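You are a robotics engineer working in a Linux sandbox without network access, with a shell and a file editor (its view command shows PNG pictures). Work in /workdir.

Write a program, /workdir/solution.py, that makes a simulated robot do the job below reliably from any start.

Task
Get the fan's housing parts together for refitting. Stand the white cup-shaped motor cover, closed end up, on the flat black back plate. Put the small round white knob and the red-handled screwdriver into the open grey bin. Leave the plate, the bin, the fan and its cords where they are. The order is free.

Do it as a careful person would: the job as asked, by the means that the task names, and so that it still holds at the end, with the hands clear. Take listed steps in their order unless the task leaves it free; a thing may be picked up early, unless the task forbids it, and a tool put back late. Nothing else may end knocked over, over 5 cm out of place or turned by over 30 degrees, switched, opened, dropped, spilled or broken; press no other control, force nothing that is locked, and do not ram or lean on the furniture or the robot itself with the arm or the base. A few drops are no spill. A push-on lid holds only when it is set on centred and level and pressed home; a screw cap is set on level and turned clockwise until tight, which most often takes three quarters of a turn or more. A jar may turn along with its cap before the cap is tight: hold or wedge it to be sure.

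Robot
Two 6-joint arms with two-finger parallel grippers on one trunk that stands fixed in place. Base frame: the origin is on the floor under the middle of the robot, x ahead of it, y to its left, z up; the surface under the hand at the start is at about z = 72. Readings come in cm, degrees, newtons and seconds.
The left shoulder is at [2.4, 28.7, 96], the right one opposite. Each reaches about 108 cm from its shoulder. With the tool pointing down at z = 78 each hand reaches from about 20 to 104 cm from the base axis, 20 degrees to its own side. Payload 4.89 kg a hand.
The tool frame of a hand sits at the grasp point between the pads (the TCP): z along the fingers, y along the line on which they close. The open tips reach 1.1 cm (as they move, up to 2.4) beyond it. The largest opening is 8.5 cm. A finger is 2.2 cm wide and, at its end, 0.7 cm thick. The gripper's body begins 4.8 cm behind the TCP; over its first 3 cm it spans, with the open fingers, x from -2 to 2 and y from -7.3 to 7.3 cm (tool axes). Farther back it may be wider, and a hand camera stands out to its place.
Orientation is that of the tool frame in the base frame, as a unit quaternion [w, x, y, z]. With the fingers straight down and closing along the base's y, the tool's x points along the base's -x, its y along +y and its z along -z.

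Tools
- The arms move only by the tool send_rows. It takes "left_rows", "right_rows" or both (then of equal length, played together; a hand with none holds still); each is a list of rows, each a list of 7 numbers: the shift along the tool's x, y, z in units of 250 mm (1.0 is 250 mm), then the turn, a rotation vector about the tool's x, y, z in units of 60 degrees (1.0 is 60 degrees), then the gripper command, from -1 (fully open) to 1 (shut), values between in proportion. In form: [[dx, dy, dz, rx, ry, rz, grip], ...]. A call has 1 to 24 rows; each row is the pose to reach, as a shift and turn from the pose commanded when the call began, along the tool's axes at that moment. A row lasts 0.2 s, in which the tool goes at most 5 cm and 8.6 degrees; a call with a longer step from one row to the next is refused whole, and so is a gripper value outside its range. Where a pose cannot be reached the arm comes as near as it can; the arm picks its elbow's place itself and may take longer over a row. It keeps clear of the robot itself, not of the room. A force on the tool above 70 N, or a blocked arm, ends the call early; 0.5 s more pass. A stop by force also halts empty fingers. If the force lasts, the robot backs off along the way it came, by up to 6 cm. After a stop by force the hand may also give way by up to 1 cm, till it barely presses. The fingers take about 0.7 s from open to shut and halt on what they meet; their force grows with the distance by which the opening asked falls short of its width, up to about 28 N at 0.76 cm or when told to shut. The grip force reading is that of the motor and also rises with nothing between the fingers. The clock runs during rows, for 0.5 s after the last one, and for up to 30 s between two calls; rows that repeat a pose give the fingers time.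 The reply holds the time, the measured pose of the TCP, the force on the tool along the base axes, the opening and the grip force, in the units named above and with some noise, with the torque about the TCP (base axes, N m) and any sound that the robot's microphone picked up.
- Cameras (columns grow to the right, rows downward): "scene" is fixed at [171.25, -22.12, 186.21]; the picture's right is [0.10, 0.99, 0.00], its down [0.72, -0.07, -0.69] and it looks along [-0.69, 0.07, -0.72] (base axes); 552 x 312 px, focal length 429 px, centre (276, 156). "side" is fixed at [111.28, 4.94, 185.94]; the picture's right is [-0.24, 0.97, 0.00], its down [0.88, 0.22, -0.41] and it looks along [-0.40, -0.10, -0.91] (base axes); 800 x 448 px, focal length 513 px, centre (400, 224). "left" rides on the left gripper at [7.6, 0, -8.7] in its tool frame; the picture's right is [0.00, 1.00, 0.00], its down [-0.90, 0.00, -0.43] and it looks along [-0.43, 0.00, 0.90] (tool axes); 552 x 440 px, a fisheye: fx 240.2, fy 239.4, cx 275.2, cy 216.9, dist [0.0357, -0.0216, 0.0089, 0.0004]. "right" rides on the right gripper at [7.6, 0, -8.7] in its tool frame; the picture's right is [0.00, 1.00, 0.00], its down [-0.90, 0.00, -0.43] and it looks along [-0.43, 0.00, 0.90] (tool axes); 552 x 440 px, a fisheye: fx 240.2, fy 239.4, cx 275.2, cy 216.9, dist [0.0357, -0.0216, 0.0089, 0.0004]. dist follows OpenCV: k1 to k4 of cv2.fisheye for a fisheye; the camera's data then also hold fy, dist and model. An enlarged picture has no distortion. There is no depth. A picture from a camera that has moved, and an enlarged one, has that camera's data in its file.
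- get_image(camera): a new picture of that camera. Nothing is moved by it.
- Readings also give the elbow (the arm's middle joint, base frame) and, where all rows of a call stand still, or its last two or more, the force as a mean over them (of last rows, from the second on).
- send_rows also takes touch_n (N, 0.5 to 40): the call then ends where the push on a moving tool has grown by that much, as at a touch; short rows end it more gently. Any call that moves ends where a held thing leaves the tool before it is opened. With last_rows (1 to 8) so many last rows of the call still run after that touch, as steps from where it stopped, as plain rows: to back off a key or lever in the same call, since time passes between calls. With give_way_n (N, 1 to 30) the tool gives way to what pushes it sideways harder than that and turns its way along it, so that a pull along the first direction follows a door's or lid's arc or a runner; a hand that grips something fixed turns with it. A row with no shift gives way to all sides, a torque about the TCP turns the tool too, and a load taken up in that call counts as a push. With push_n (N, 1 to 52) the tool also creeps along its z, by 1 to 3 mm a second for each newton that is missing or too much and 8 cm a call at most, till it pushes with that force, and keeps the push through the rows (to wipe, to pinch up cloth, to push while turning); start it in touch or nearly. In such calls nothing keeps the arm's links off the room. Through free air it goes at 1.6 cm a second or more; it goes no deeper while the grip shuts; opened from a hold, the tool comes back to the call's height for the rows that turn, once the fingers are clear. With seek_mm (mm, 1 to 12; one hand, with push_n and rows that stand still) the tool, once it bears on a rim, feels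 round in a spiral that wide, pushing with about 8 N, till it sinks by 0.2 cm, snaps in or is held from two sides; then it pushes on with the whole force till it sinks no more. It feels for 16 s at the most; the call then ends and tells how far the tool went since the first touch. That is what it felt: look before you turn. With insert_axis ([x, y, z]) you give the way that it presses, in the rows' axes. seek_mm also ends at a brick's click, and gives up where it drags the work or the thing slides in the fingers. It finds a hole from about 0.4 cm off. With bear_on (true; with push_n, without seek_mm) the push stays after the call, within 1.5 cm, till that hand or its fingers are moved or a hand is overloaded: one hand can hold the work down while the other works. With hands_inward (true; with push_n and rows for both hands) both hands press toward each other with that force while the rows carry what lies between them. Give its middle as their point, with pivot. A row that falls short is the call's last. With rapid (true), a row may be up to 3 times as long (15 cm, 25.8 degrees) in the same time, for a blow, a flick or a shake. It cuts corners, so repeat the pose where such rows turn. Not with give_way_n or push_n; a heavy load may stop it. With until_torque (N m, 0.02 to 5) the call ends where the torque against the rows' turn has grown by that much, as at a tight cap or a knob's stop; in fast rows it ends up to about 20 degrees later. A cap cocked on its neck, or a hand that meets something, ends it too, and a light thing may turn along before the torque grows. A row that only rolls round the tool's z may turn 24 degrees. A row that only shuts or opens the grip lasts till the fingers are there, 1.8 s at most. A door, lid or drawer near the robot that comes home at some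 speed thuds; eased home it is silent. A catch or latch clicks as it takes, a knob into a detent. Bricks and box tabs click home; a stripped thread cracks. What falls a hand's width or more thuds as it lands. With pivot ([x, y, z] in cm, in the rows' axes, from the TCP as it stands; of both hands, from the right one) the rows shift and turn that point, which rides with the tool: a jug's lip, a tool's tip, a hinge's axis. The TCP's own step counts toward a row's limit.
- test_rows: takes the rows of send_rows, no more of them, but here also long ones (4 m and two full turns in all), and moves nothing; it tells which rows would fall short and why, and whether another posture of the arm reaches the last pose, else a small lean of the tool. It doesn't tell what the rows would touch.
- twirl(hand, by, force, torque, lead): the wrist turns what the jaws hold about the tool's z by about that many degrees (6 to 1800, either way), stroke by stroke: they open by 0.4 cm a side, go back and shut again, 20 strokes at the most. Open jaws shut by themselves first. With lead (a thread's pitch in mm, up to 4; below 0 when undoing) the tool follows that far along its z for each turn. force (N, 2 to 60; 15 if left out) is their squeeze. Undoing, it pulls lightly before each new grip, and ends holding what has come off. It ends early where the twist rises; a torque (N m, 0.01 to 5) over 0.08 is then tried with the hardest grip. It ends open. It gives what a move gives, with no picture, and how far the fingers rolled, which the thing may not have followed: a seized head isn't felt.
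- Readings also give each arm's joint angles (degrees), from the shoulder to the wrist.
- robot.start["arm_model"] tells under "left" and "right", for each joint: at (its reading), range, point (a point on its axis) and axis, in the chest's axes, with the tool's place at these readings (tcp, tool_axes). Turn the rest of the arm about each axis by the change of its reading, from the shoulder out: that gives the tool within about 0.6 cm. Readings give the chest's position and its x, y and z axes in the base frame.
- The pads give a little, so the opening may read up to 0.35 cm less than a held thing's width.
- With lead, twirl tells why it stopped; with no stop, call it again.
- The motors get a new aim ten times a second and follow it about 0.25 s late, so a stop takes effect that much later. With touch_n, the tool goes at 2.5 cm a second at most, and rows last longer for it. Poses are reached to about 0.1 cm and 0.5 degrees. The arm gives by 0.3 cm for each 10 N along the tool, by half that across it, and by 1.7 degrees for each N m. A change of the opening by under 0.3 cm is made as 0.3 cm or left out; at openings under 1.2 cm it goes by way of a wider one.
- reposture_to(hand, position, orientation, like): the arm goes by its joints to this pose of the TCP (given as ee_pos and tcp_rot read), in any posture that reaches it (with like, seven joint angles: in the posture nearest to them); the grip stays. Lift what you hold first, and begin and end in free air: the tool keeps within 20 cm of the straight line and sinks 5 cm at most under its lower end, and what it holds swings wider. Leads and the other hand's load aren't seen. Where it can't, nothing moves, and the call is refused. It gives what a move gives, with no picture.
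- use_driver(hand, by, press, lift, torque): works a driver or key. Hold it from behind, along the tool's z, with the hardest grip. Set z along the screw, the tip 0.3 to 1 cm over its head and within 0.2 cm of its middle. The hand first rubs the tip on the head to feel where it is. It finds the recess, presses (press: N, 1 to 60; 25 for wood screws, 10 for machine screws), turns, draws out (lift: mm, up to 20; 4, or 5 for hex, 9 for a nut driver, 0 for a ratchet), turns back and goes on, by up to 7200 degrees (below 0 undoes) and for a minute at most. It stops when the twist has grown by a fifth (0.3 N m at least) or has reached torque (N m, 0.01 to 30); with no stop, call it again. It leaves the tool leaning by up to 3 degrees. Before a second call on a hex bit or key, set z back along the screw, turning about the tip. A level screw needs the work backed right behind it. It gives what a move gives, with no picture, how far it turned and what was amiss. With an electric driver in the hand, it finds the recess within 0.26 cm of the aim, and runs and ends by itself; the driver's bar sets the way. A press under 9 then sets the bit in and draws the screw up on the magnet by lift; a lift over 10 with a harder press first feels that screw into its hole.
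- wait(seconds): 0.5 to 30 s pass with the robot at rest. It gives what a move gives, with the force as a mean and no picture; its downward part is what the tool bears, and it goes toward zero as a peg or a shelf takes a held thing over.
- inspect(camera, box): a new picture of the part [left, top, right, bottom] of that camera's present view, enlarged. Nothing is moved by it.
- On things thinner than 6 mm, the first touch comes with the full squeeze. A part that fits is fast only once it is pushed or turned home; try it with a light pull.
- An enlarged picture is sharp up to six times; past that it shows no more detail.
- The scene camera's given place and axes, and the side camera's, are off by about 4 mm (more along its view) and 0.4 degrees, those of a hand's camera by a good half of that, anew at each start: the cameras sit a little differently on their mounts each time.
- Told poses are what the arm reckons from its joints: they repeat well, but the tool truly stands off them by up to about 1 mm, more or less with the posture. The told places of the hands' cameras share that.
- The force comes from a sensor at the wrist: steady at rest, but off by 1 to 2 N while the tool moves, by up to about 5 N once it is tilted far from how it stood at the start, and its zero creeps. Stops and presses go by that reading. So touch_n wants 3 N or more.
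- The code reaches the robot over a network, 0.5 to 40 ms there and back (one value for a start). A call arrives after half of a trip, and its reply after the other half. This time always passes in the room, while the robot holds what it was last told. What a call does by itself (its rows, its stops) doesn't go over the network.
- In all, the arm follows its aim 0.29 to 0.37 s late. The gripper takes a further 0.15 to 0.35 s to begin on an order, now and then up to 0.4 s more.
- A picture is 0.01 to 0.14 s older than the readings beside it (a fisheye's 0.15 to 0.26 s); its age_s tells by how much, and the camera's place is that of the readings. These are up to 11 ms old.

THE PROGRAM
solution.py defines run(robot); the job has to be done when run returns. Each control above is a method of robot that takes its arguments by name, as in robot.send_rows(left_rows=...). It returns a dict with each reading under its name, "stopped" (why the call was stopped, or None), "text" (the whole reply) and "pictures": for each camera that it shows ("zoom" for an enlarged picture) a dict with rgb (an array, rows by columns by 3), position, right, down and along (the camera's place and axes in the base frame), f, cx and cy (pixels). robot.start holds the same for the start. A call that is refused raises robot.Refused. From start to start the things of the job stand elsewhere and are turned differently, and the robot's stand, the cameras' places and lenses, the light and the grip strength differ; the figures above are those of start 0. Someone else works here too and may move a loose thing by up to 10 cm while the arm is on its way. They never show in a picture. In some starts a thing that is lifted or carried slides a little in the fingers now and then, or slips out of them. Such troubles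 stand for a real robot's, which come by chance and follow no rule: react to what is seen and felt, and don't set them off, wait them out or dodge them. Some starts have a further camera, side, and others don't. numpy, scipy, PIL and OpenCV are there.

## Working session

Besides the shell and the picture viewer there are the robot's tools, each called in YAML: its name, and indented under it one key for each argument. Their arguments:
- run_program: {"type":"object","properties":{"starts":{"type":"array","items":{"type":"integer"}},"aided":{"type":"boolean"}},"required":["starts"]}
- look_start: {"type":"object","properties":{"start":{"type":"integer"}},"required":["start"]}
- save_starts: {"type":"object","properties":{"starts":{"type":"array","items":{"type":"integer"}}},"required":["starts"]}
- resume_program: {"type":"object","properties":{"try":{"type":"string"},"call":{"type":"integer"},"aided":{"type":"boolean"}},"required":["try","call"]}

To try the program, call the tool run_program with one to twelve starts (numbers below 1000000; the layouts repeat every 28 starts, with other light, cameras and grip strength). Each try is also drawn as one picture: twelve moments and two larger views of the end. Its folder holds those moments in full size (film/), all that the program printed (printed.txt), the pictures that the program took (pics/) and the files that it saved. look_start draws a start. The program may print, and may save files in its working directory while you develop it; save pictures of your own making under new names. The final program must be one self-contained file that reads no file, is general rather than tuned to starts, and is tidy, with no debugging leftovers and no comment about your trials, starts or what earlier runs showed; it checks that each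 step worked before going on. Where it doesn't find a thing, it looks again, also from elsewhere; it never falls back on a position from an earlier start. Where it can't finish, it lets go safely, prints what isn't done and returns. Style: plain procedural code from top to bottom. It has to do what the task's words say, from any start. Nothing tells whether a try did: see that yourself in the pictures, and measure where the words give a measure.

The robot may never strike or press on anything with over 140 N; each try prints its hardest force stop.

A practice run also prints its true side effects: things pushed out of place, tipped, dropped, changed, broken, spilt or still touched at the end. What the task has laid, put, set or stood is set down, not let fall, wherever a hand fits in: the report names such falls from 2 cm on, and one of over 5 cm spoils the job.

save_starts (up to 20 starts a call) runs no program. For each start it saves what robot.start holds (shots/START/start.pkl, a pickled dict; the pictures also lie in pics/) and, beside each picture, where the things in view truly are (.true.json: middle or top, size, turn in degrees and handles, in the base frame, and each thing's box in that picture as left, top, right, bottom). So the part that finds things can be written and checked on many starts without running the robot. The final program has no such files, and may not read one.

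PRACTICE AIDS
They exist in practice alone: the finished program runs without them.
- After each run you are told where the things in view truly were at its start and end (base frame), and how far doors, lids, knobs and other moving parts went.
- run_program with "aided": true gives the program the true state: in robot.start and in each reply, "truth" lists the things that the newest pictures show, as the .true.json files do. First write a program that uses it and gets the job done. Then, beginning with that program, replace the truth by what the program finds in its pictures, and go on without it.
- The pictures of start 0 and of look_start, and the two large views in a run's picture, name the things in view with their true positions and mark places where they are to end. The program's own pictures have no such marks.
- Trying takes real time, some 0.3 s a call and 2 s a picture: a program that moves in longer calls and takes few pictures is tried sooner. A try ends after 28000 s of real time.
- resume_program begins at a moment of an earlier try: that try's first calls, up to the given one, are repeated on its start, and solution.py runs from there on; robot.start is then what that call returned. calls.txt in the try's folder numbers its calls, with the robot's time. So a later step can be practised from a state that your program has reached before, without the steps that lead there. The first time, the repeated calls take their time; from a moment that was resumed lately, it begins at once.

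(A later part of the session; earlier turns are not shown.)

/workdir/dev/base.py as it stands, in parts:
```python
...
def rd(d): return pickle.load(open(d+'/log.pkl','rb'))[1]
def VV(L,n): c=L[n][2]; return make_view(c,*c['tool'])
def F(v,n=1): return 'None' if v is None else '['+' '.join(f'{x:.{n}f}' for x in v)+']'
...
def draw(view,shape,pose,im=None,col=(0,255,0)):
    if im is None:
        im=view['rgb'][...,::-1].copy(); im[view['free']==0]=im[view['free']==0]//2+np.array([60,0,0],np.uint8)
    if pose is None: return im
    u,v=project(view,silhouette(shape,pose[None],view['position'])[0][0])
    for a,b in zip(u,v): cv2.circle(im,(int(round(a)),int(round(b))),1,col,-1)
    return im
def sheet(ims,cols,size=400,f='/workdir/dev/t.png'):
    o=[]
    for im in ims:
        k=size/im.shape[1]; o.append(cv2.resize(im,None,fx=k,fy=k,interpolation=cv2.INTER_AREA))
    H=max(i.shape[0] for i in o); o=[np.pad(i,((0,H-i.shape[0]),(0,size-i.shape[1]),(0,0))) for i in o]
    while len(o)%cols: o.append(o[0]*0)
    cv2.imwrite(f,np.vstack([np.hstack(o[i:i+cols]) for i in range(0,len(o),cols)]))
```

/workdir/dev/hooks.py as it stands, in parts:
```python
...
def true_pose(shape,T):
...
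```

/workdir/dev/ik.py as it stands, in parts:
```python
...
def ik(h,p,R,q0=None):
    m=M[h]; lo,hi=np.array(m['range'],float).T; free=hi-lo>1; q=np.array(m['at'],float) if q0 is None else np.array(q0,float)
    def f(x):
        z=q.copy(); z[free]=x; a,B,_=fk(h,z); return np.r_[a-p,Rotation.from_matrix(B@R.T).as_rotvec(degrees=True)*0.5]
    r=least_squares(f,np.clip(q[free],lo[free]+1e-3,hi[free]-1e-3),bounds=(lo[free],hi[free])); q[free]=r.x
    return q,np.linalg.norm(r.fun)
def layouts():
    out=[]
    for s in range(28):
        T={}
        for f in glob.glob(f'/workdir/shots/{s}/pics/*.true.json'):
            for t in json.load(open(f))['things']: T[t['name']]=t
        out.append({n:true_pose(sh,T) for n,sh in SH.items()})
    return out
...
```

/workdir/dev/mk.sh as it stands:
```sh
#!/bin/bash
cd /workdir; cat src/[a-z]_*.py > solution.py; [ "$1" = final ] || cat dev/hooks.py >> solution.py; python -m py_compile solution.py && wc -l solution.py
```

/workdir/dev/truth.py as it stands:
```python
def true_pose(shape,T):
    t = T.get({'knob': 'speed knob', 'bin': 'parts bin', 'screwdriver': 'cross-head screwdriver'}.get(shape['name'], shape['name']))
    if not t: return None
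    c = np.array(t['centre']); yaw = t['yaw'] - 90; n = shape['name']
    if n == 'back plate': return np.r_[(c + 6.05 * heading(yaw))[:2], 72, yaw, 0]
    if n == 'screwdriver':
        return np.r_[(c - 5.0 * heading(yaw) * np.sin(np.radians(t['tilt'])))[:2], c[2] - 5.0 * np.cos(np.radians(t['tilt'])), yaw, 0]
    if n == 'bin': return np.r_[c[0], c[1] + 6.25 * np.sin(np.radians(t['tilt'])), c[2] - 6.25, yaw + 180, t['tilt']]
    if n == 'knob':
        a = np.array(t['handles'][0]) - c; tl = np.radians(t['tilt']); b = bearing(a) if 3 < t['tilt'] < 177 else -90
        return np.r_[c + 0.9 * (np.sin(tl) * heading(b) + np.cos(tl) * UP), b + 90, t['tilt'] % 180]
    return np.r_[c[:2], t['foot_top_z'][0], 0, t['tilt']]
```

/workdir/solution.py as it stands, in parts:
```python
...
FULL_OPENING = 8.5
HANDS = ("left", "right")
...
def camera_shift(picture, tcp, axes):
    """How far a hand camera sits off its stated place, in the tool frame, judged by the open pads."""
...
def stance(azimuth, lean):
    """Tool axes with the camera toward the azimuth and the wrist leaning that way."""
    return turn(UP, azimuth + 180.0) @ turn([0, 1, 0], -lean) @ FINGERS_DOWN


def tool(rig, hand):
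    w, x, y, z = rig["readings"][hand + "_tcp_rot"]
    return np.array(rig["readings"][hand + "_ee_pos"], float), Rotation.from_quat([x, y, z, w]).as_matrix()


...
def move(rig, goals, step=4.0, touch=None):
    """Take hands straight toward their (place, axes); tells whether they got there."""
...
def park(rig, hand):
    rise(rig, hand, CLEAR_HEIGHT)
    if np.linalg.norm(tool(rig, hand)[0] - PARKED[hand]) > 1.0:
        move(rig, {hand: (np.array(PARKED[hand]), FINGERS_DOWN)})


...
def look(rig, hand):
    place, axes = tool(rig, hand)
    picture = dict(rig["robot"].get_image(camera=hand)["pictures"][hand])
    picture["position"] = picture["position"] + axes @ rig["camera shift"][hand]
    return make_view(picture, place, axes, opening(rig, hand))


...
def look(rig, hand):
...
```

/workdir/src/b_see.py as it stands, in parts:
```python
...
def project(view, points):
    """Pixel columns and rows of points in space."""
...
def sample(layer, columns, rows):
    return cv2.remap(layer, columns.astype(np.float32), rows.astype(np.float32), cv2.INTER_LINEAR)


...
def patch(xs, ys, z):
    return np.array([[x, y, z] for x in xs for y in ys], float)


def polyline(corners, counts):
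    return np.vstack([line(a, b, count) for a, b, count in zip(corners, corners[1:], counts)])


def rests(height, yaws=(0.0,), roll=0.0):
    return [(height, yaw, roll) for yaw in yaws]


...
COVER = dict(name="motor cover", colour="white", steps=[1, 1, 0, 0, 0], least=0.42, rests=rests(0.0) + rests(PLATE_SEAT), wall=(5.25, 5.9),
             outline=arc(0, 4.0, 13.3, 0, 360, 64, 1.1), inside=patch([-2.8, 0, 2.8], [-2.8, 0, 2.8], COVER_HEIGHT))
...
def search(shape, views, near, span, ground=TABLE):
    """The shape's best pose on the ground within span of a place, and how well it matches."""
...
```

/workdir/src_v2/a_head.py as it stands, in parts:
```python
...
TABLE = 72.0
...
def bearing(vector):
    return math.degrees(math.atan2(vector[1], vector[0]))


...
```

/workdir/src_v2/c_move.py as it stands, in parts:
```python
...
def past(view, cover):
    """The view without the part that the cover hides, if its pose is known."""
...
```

View /workdir/runs/016_start51/film.png

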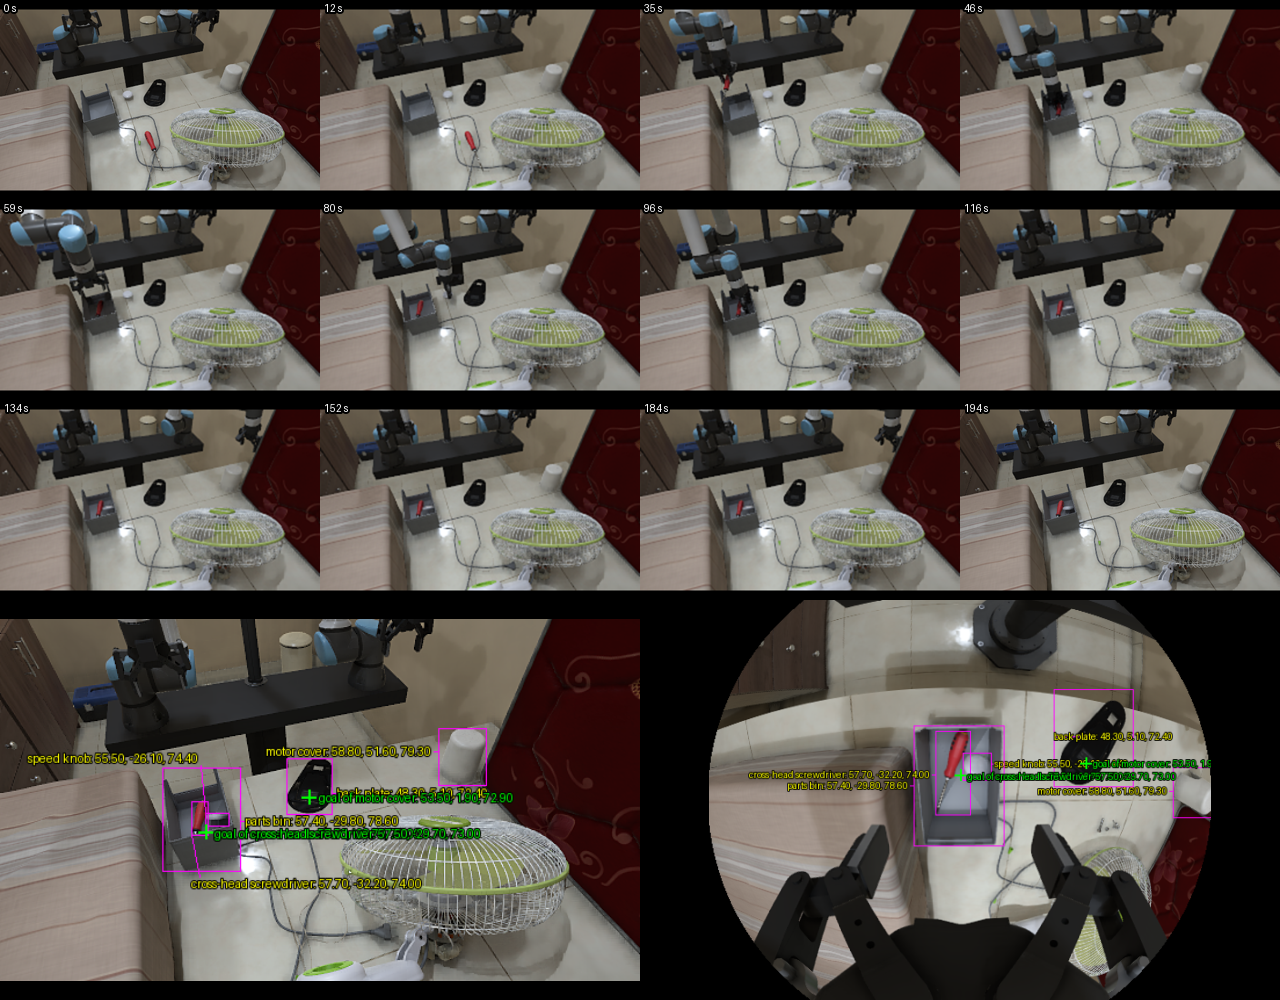

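```bash
cd /workdir; cat > dev/t8.py <<'EOF'
exec(open('/workdir/dev/base.py').read())
ims=[]
L=rd('runs/016_start51')
for n in (93,104):
    ims.append(draw(VV(L,n),COVER,true_pose(COVER,L[n][3]) if False else L[n+1][7]))
L=rd('runs/016_start54')
for n in (96,99,102,108):
    ims.append(draw(VV(L,n),COVER,L[n+1][7]))
sheet(ims,3,552)
EOF
python dev/t8.py
```

```text
(no output)
```

View /workdir/dev/t.png

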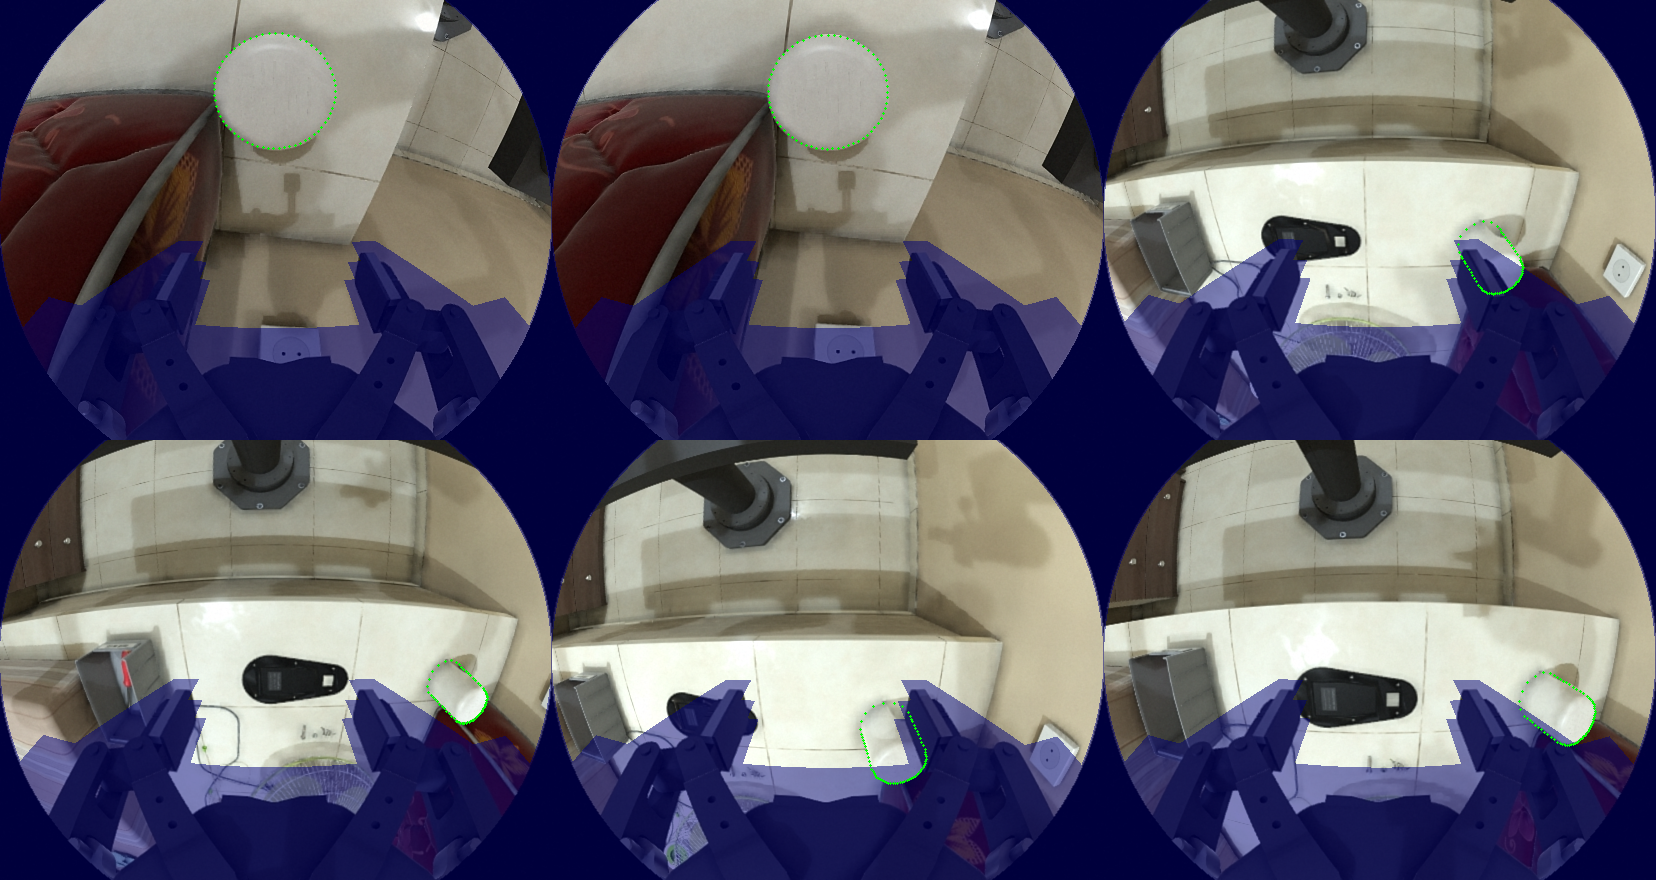

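```bash
cd /workdir; cat dev/ik.py | head -80; ls shots | head -40 | tr '\n' ' '
```

```text
exec(open('/workdir/dev/base.py').read())
from scipy.optimize import least_squares
D=pickle.load(open('/workdir/shots/0/start.pkl','rb')); M=D['arm_model']
def fk(h,q):
    m=M[h]; R=np.eye(3); t=np.zeros(3); P=[]
    for a,p,ax in zip(np.array(q)-m['at'],np.array(m['point'],float),np.array(m['axis'],float)):
        P.append(R@p+t+[0,0,96]); Q=Rotation.from_rotvec(ax*a,degrees=True).as_matrix(); t=R@(p-Q@p)+t; R=R@Q
    return R@np.array(m['tcp'])+t+[0,0,96], R@np.array(m['tool_axes']).T, np.array(P)
def ik(h,p,R,q0=None):
    m=M[h]; lo,hi=np.array(m['range'],float).T; free=hi-lo>1; q=np.array(m['at'],float) if q0 is None else np.array(q0,float)
    def f(x):
        z=q.copy(); z[free]=x; a,B,_=fk(h,z); return np.r_[a-p,Rotation.from_matrix(B@R.T).as_rotvec(degrees=True)*0.5]
    r=least_squares(f,np.clip(q[free],lo[free]+1e-3,hi[free]-1e-3),bounds=(lo[free],hi[free])); q[free]=r.x
    return q,np.linalg.norm(r.fun)
def layouts():
    out=[]
    for s in range(28):
        T={}
        for f in glob.glob(f'/workdir/shots/{s}/pics/*.true.json'):
            for t in json.load(open(f))['things']: T[t['name']]=t
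        out.append({n:true_pose(sh,T) for n,sh in SH.items()})
    return out
if __name__=='__main__':
    print(M['right']); print(fk('right',M['right']['at'])[:2])
    for s,l in enumerate(layouts()): print(s,*[f"{n[:5]}{F(None if p is None else p[[0,1,3]] if n=='back plate' else p[:2],0)}" for n,p in l.items()])
    for y in (-24,-10,0):
        o=[]
        for lean in (16,22,28,34,40):
            x=95.; q=None
            while True:
                R=stance(183,lean); q,e=ik('right',np.array([x,y,73.55])-R[:,2],R,q)
                if e>0.1: break
                x+=0.5
            o.append((lean,x-0.5,round(math.hypot(x-6,y+42)-25.2*math.sin(math.radians(lean)),1)))
        print(y,o)
0 1 10 11 12 13 14 15 16 17 18 19 2 20 21 22 23 24 25 26 27 3 4 5 6 7 8 9 
```

```bash
cd /workdir; cat > dev/t9.py <<'EOF'
exec(open('/workdir/dev/ik.py').read().split("if __name__")[0])
for s,l in enumerate(layouts()):
    b=l['bin']; c=l['motor cover']; p=l['back plate']
    print(s,'bin',F(b[:2]),'cover rel',F((c-b)[:2]),'plate rel',F((p-b)[:2]),round(p[3]),'knob rel',F((l['knob']-b)[:2]),'cover abs',F(c[:2]),'course',round(bearing(p-c)))
EOF
python dev/t9.py; cat > dev/t8.py <<'EOF'
exec(open('/workdir/dev/base.py').read())
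L=rd('runs/016_start51')
b=np.array([57.4,-29.8])
ims=[]
for n in (93,86,89):
    if L[n][0]!='look': n=[i for i in range(n,n+4) if L[i][0]=='look'][0]
    v=VV(L,n); im=cv2.resize(v['rgb'][...,::-1],None,fx=1.5,fy=1.5)
    def seg(a,c,col):
        P=np.linspace(a,c,60); u,w=project(v,P)
        for x,y in zip(u,w): cv2.circle(im,(int(x*1.5),int(y*1.5)),1,col,-1)
    seg([b[0]+6.5,b[1]+85.5,72],[b[0]+46.5,b[1]+85.5,72],(0,255,0))
    seg([b[0]+6.5,b[1]+85.5,72],[b[0]+6.5,b[1]+105.5,72],(0,255,0))
    seg([b[0]+6.5,b[1]+85.5,72],[b[0]+6.5,b[1]+85.5,112],(0,255,255))
    ims.append(im)
sheet(ims,2,828)
EOF
python dev/t8.py
```

```text
0 bin [67.4 -44.7] cover rel [-4.1 73.3] plate rel [1.2 51.1] 60 knob rel [1.5 19.9] cover abs [63.3 28.6] course -76
1 bin [62.4 -39.7] cover rel [1.2 74.3] plate rel [-14.8 45.7] -161 knob rel [-3.0 20.9] cover abs [63.6 34.6] course -119
2 bin [72.4 -29.7] cover rel [-8.4 85.6] plate rel [-9.7 49.8] -244 knob rel [-12.1 22.0] cover abs [64.0 55.9] course -92
3 bin [57.4 -34.7] cover rel [1.6 78.0] plate rel [-3.2 35.2] -56 knob rel [-3.8 12.1] cover abs [59.0 43.3] course -96
4 bin [57.4 -44.7] cover rel [-5.6 87.9] plate rel [-3.8 51.5] 6 knob rel [-15.5 17.1] cover abs [51.8 43.2] course -87
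5 bin [57.4 -44.7] cover rel [-9.1 63.3] plate rel [-12.5 39.7] -172 knob rel [-10.3 13.8] cover abs [48.3 18.6] course -98
6 bin [67.4 -34.7] cover rel [2.8 63.4] plate rel [3.2 40.4] -10 knob rel [2.2 12.2] cover abs [70.2 28.7] course -89
7 bin [62.4 -34.7] cover rel [-4.0 74.8] plate rel [-12.8 28.8] -102 knob rel [-13.6 13.0] cover abs [58.4 40.1] course -101
8 bin [62.4 -34.7] cover rel [-6.2 86.6] plate rel [-5.6 44.2] 49 knob rel [-9.3 18.4] cover abs [56.2 51.9] course -89
9 bin [57.4 -34.7] cover rel [-14.0 74.6] plate rel [-2.4 40.1] 22 knob rel [-15.8 14.7] cover abs [43.4 39.9] course -71
10 bin [52.4 -39.7] cover rel [5.5 73.0] plate rel [-8.4 41.2] -253 knob rel [0.3 14.6] cover abs [57.9 33.3] course -114
11 bin [62.4 -29.7] cover rel [-8.6 79.3] plate rel [0.4 42.7] -104 knob rel [-8.6 25.2] cover abs [53.8 49.6] course -76
12 bin [57.4 -29.7] cover rel [-8.8 65.2] plate rel [-6.5 44.0] 76 knob rel [-10.3 14.0] cover abs [48.6 35.5] course -84
13 bin [72.4 -44.7] cover rel [-3.8 84.3] plate rel [-13.8 32.2] -182 knob rel [-4.6 16.2] cover abs [68.6 39.6] course -101
14 bin [67.4 -39.7] cover rel [2.3 71.8] plate rel [-4.5 35.1] -60 knob rel [-0.1 14.5] cover abs [69.7 32.1] course -100
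15 bin [72.4 -29.7] cover rel [-14.0 69.8] plate rel [-5.4 50.0] 69 knob rel [-0.1 15.0] cover abs [58.4 40.1] course -67
16 bin [57.4 -39.7] cover rel [3.6 63.7] plate rel [-14.0 32.7] -87 knob rel [-14.4 18.8] cover abs [61.0 24.0] course -120
17 bin [57.4 -29.7] cover rel [-6.5 83.6] plate rel [-1.0 47.7] 23 knob rel [-12.6 14.4] cover abs [50.9 53.9] course -81
18 bin [52.4 -44.7] cover rel [-4.8 78.4] plate rel [-6.7 39.5] -80 knob rel [-11.0 19.8] cover abs [47.6 33.7] course -93
19 bin [57.4 -39.7] cover rel [3.2 59.3] plate rel [-6.7 31.4] -57 knob rel [-5.4 13.1] cover abs [60.6 19.6] course -110
20 bin [67.4 -34.7] cover rel [-6.2 74.5] plate rel [-8.5 42.8] -155 knob rel [-15.7 16.2] cover abs [61.2 39.8] course -94
21 bin [72.4 -29.7] cover rel [2.6 78.6] plate rel [-2.8 46.5] -65 knob rel [-4.0 17.8] cover abs [75.0 48.9] course -100
22 bin [62.4 -34.7] cover rel [-1.0 73.0] plate rel [-12.3 42.8] -190 knob rel [-16.1 25.4] cover abs [61.4 38.3] course -110
23 bin [57.4 -29.7] cover rel [1.5 81.3] plate rel [-3.9 31.6] -32 knob rel [-10.3 16.6] cover abs [58.9 51.6] course -96
24 bin [67.4 -39.7] cover rel [-1.8 71.2] plate rel [-5.0 38.2] -88 knob rel [-11.1 24.2] cover abs [65.6 31.5] course -96
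25 bin [67.4 -44.7] cover rel [3.4 69.6] plate rel [-11.9 35.0] -101 knob rel [-14.8 16.3] cover abs [70.8 24.9] course -114
26 bin [72.4 -29.7] cover rel [0.1 82.9] plate rel [-0.4 34.6] -90 knob rel [-3.8 19.3] cover abs [72.5 53.2] course -91
27 bin [72.4 -39.7] cover rel [-14.0 85.9] plate rel [-3.7 51.8] -57 knob rel [-13.7 13.0] cover abs [58.4 46.2] course -73
```

View /workdir/dev/t.png

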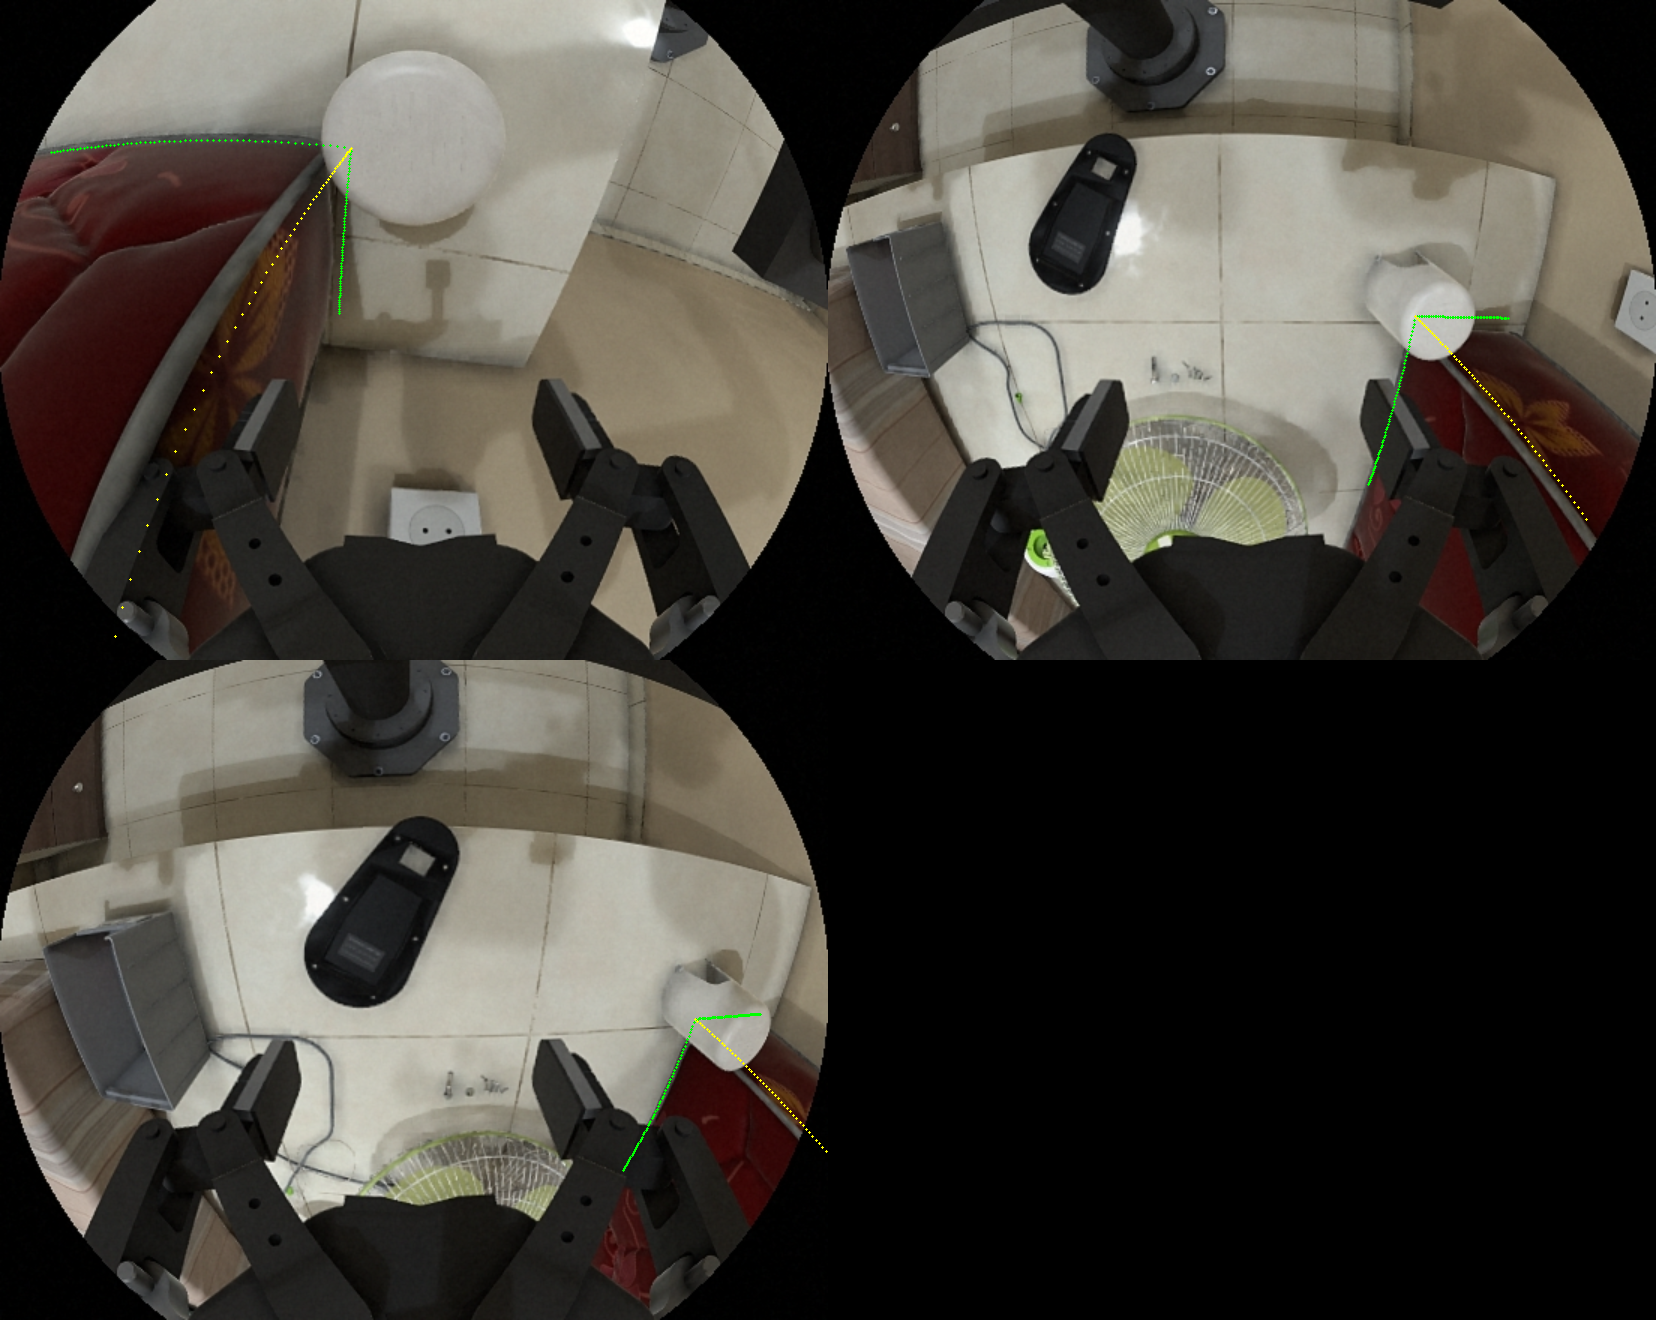

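```bash
cd /workdir; cat > dev/t10.py <<'EOF'
exec(open('/workdir/dev/base.py').read())
def mattress_corner(view):
    xs, ys = np.arange(45.0, 130.0, 0.5), np.arange(25.0, 100.0, 0.5)
    pixels = project(view, patch(xs, ys, TABLE).reshape(len(xs), len(ys), 3))
    red = (sample(view["red"] * view["free"], *pixels) > 0.5).astype(np.uint8)
    red = cv2.morphologyEx(red, cv2.MORPH_OPEN, np.ones((5, 5), np.uint8))
    if not red.any(): return None, red
    return np.array([xs[red.any(1)][0], ys[red.any(0)][0]]), red
ims=[]
for d in sorted(glob.glob('/workdir/runs/01[456]*')):
    L=rd(d); b=None; out=[]
    for i,e in enumerate(L):
        if e[0]=='fit' and e[1]=='bin' and b is None: b=e[7]
    seen=set()
    for i,e in enumerate(L):
        if e[0]=='look' and e[1]=='left':
            p=e[2]['tool'][0]; key=tuple(np.round(p/3))
            if key in seen or p[2]<102: continue
            seen.add(key); v=VV(L,i); c,red=mattress_corner(v)
            out.append(F(p,0)+':'+(F(c-b[:2]) if c is not None else '-'))
            if len(out)==1:
                xs, ys = np.arange(45.0, 130.0, 0.5), np.arange(25.0, 100.0, 0.5)
                px=project(v, patch(xs, ys, TABLE).reshape(len(xs), len(ys), 3))
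                im=sample(v['rgb'][...,::-1].copy(),*px); im2=im.copy(); im2[red>0]=(0,255,0); ims.append(np.hstack([im,im2]))
    print(d[-11:],F(b[:2],0),*out)
sheet(ims,5,330)
EOF
python dev/t10.py
```

```text
014_start29 [62 -40] [50 28 112]:[10.6 96.2] [51 6 103]:[11.6 92.7] [50 6 112]:[11.1 86.7] [48 40 108]:[11.1 87.2] [44 22 104]:[12.6 101.7] [58 16 106]:-
014_start30 [72 -30] [50 28 112]:[14.6 107.2] [66 20 103]:[12.1 86.7] [50 6 112]:[11.6 87.2] [48 40 108]:- [44 22 104]:- [58 16 106]:[11.1 94.7]
014_start33 [57 -45] [50 28 112]:[10.1 89.7] [48 -5 103]:[12.1 87.7] [50 6 112]:[12.1 87.2] [48 40 108]:[10.6 86.7] [44 22 104]:[11.1 96.2] [58 16 106]:[11.1 87.2]
014_start34 [67 -35] [50 28 112]:[11.6 100.7] [74 6 103]:[10.1 87.2]
014_start39 [62 -30] [50 28 112]:[10.6 91.2] [66 13 103]:[10.6 86.7] [50 6 112]:[11.1 86.7] [48 40 108]:- [44 22 104]:[11.6 91.7] [58 16 106]:[11.1 86.2]
014_start40 [57 -30] [50 28 112]:[10.6 86.7] [54 14 103]:[11.1 86.7] [50 6 112]:[11.6 86.7] [48 40 108]:- [44 22 104]:[11.1 86.7] [58 16 106]:[10.6 86.7]
015_start41 [72 -45] [50 28 112]:[14.6 89.2] [50 6 112]:[13.1 101.7] [73 -12 104]:[10.6 87.2] [73 -12 103]:[10.6 87.2]
015_start42 [67 -40] [50 28 112]:- [59 7 104]:[15.6 87.7]
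015_start43 [72 -30] [50 28 112]:[16.1 108.7] [65 8 104]:[12.1 87.2]
015_start44 [57 -40] [50 28 112]:[10.1 90.7] [46 6 104]:[11.1 86.7]
015_start45 [57 -30] [50 28 112]:[10.6 87.2] [47 13 104]:[12.1 87.2]
015_start46 [52 -45] [50 28 112]:[17.1 105.7] [46 7 104]:[11.6 86.7] [46 8 104]:[11.6 86.7]
015_start47 [57 -40] [50 28 112]:[11.1 90.2] [46 2 104]:[12.1 86.7] [47 2 104]:[12.1 86.7]
015_start48 [67 -35] [50 28 112]:- [73 13 104]:[10.6 86.7] [74 14 104]:[10.6 86.7]
016_start46 [52 -45] [50 28 112]:[18.1 106.2] [46 7 104]:[11.6 86.7] [46 8 104]:[11.6 86.7]
016_start49 [72 -30] [50 28 112]:- [50 6 112]:[13.6 100.7] [48 40 108]:- [44 22 104]:- [58 16 106]:[13.1 102.7] [67 28 104]:[16.6 91.7]
016_start50 [62 -35] [50 28 112]:[10.1 90.7] [66 6 104]:[10.6 86.7]
016_start51 [57 -30] [50 28 112]:[15.1 87.7] [46 8 104]:[14.1 86.7] [51 28 113]:[15.1 87.7]
016_start52 [67 -40] [50 28 112]:- [50 6 112]:[11.6 93.7] [48 40 108]:[11.1 87.2] [44 22 104]:- [58 16 106]:[18.1 111.2] [65 11 104]:[11.6 86.7]
016_start53 [67 -45] [50 28 112]:[11.1 88.2] [50 6 112]:[11.1 92.2] [61 3 104]:[13.6 87.2]
016_start54 [72 -30] [50 28 112]:- [50 6 112]:[12.6 86.7] [48 40 108]:- [44 22 104]:- [58 16 106]:-
016_start55 [72 -40] [50 28 112]:- [65 23 104]:[10.6 91.2] [50 6 112]:[11.6 92.7]
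```

View /workdir/dev/t.png

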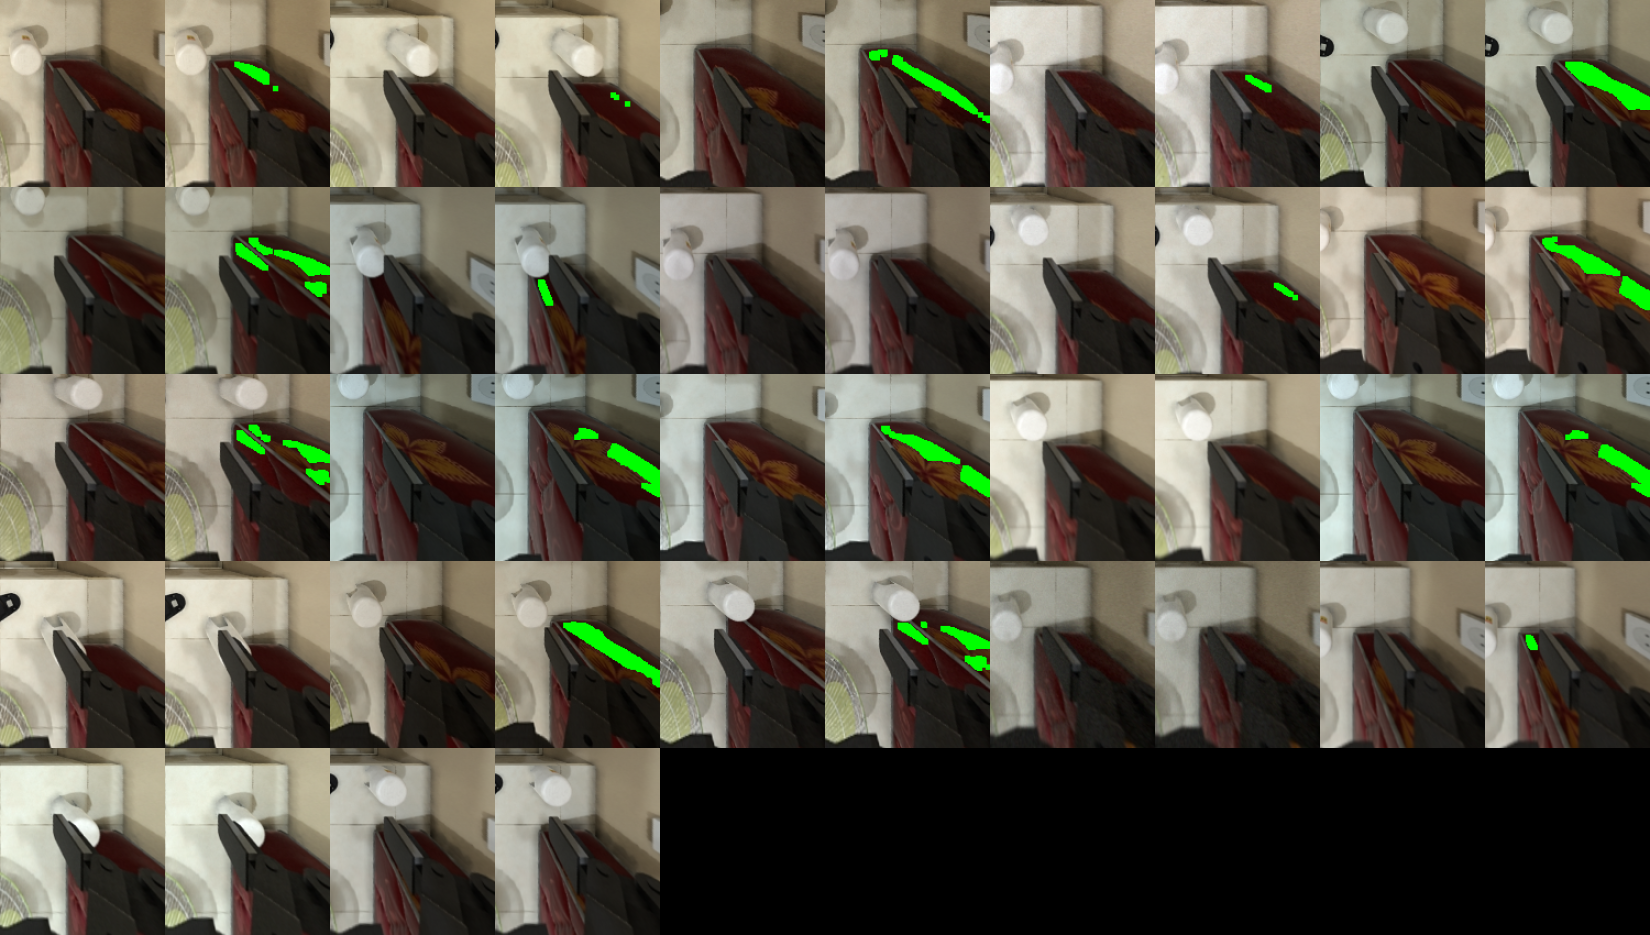

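```bash
cd /workdir; cat > dev/t10.py <<'EOF'
exec(open('/workdir/dev/base.py').read())
MATTRESS = dict(name="mattress", colour="maroon", steps=[1, 1, 0, 0, 0], least=0.35, rests=rests(0.0),
                outline=polyline([[0, 20, 0], [0, 0, 0], [20, 0, 0]], (20, 20)), inside=patch([4, 8, 12], [4, 9, 14], 0.0))
ims=[]
for d in sorted(glob.glob('/workdir/runs/01[456]*')):
    L=rd(d); b=None; out=[]
    for i,e in enumerate(L):
        if e[0]=='fit' and e[1]=='bin' and b is None: b=e[7]
    seen=set()
    for i,e in enumerate(L):
        if e[0]=='look' and e[1]=='left':
            p=e[2]['tool'][0]; key=tuple(np.round(p/3))
            if key in seen or p[2]<102: continue
            seen.add(key); v=VV(L,i)
            colour = cv2.GaussianBlur(v["rgb"].astype(np.float32), (0, 0), 1.2); grey=colour.mean(2); free=v['free']>0
            red, green, blue = np.moveaxis(colour / colour[free & (grey >= np.percentile(grey[free], 70))].mean(0), -1, 0)
            v['maroon']=((red>1.3*green)&(green<0.3)).astype(np.float32)
            cov=[x[7] for x in L[i:i+3] if x[0]=='fit' and x[1]=='motor cover' and x[7] is not None]
            v=past(v,cov[0] if cov else None)
            c,s=search(MATTRESS,[v],(p[0]+20,p[1]+20),40)
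            out.append(F(p,0)+':'+(F((c-b)[:2])+f'{s:.2f}' if c is not None else '-'))
            if abs(p[2]-103.5)<1 and len(out)<4 and len(ims)<16: ims.append(draw(v,MATTRESS,c)[100:340,280:])
    print(d[-11:],F(b[:2],0),*out)
sheet(ims,4,400)
EOF
python dev/t10.py
```

```text
014_start29 [62 -40] [50 28 112]:[6.4 85.2]0.51 [51 6 103]:[10.4 89.5]0.19 [50 6 112]:[7.2 84.1]0.61 [48 40 108]:[7.3 84.3]0.74 [44 22 104]:[7.2 93.1]0.20 [58 16 106]:[7.2 84.5]0.52
014_start30 [72 -30] [50 28 112]:[7.2 91.6]0.14 [66 20 103]:[7.3 84.2]0.64 [50 6 112]:[10.6 86.2]0.66 [48 40 108]:[7.1 85.3]0.12 [44 22 104]:[8.4 94.5]0.09 [58 16 106]:[7.2 87.9]0.46
014_start33 [57 -45] [50 28 112]:[9.4 85.4]0.70 [48 -5 103]:[10.2 85.0]0.60 [50 6 112]:[7.1 84.8]0.69 [48 40 108]:[9.6 84.8]0.82 [44 22 104]:[7.1 90.3]0.36 [58 16 106]:[7.2 86.0]0.45
014_start34 [67 -35] [50 28 112]:[6.6 91.9]0.23 [74 6 103]:[6.9 84.4]0.61
014_start39 [62 -30] [50 28 112]:[9.8 87.9]0.53 [66 13 103]:[8.8 85.7]0.63 [50 6 112]:[9.6 84.1]0.70 [48 40 108]:[7.6 82.7]0.16 [44 22 104]:[6.9 85.2]0.49 [58 16 106]:[9.2 85.7]0.65
014_start40 [57 -30] [50 28 112]:[9.4 85.4]0.70 [54 14 103]:[9.5 85.8]0.70 [50 6 112]:[9.4 85.9]0.75 [48 40 108]:[9.7 82.8]0.32 [44 22 104]:[10.3 85.6]0.66 [58 16 106]:[6.9 84.2]0.62
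015_start41 [72 -45] [50 28 112]:[13.8 85.2]0.43 [50 6 112]:[13.1 96.1]0.09 [73 -12 104]:[8.8 84.4]0.66 [73 -12 103]:[8.9 86.2]0.61
015_start42 [67 -40] [50 28 112]:[20.0 84.5]0.39 [59 7 104]:[10.2 90.4]0.40
015_start43 [72 -30] [50 28 112]:[7.3 90.5]0.17 [65 8 104]:[10.2 86.3]0.67
015_start44 [57 -40] [50 28 112]:[6.9 85.2]0.72 [46 6 104]:[6.9 84.3]0.66
015_start45 [57 -30] [50 28 112]:[9.6 85.7]0.63 [47 13 104]:[10.2 84.5]0.66
015_start46 [52 -45] [50 28 112]:[8.7 84.3]0.63 [46 7 104]:[9.5 85.9]0.59 [46 8 104]:[9.5 86.0]0.56
015_start47 [57 -40] [50 28 112]:[7.0 85.0]0.75 [46 2 104]:[10.2 84.0]0.62 [47 2 104]:[10.2 84.2]0.63
015_start48 [67 -35] [50 28 112]:[6.7 89.6]0.21 [73 13 104]:[8.5 84.3]0.65 [74 14 104]:[8.6 85.7]0.65
016_start46 [52 -45] [50 28 112]:[8.7 85.3]0.66 [46 7 104]:[9.4 85.8]0.60 [46 8 104]:[6.9 84.3]0.64
016_start49 [72 -30] [50 28 112]:[7.3 92.0]0.17 [50 6 112]:[10.7 93.4]0.13 [48 40 108]:- [44 22 104]:[8.9 95.8]0.05 [58 16 106]:[7.2 94.3]0.11 [67 28 104]:[9.7 90.7]0.29
016_start50 [62 -35] [50 28 112]:[6.8 85.6]0.50 [66 6 104]:[8.6 84.2]0.79
016_start51 [57 -30] [50 28 112]:[9.5 89.6]0.23 [46 8 104]:[9.7 86.0]0.31 [51 28 113]:[9.5 89.9]0.29
016_start52 [67 -40] [50 28 112]:[19.0 84.3]0.34 [50 6 112]:[10.4 90.0]0.45 [48 40 108]:[7.0 84.3]0.47 [44 22 104]:- [58 16 106]:[9.9 95.9]0.21 [65 11 104]:[9.5 84.3]0.63
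016_start53 [67 -45] [50 28 112]:[7.1 84.1]0.58 [50 6 112]:[10.3 88.7]0.52 [61 3 104]:[10.0 88.2]0.46
016_start54 [72 -30] [50 28 112]:[6.8 95.1]0.06 [50 6 112]:[12.7 88.5]0.03 [48 40 108]:- [44 22 104]:[6.7 95.9]0.03 [58 16 106]:[13.0 106.3]0.01
016_start55 [72 -40] [50 28 112]:[18.4 84.0]0.42 [65 23 104]:[7.0 85.0]0.49 [50 6 112]:[10.2 90.4]0.49
```

View /workdir/dev/t.png

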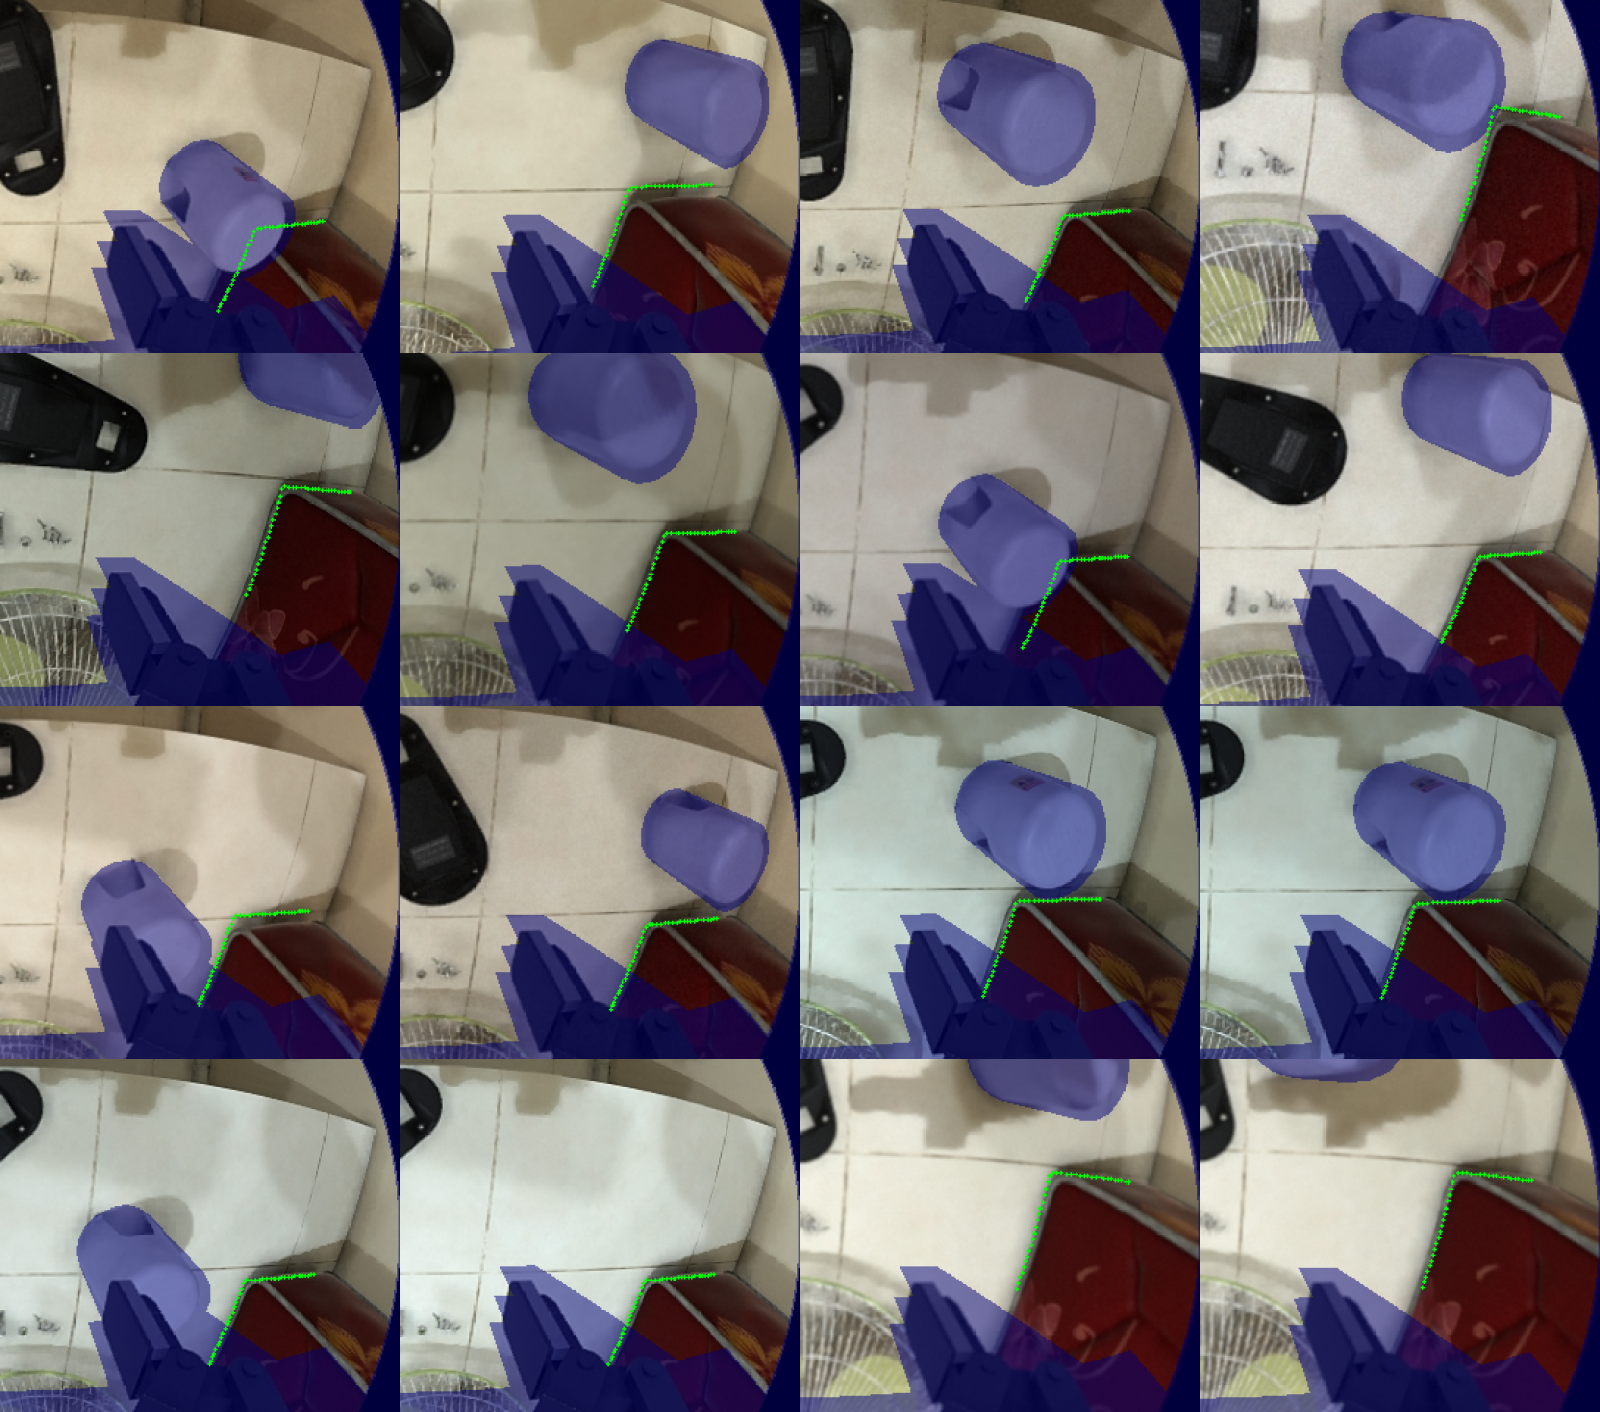

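```bash
cd /workdir; dev/mk.sh; cat >> solution.py <<'EOF'
def _run(robot):
    rig = {"robot": robot, "readings": robot.start, "asked": dict.fromkeys(HANDS, FULL_OPENING), "camera shift": {}, "taken from": None}
    for hand in HANDS:
        rig["camera shift"][hand] = camera_shift(robot.start["pictures"][hand], *tool(rig, hand))
    park(rig, "right")
    for x,y,z,lean in [(52,28,112,10),(54,8,112,10),(48,40,110,16),(44,22,106,0),(60,18,110,6)]:
        move(rig, {"left": (np.array([x, y, z]), stance(180.0, lean))})
        look(rig,"left")
EOF
```

```text
848 solution.py
```

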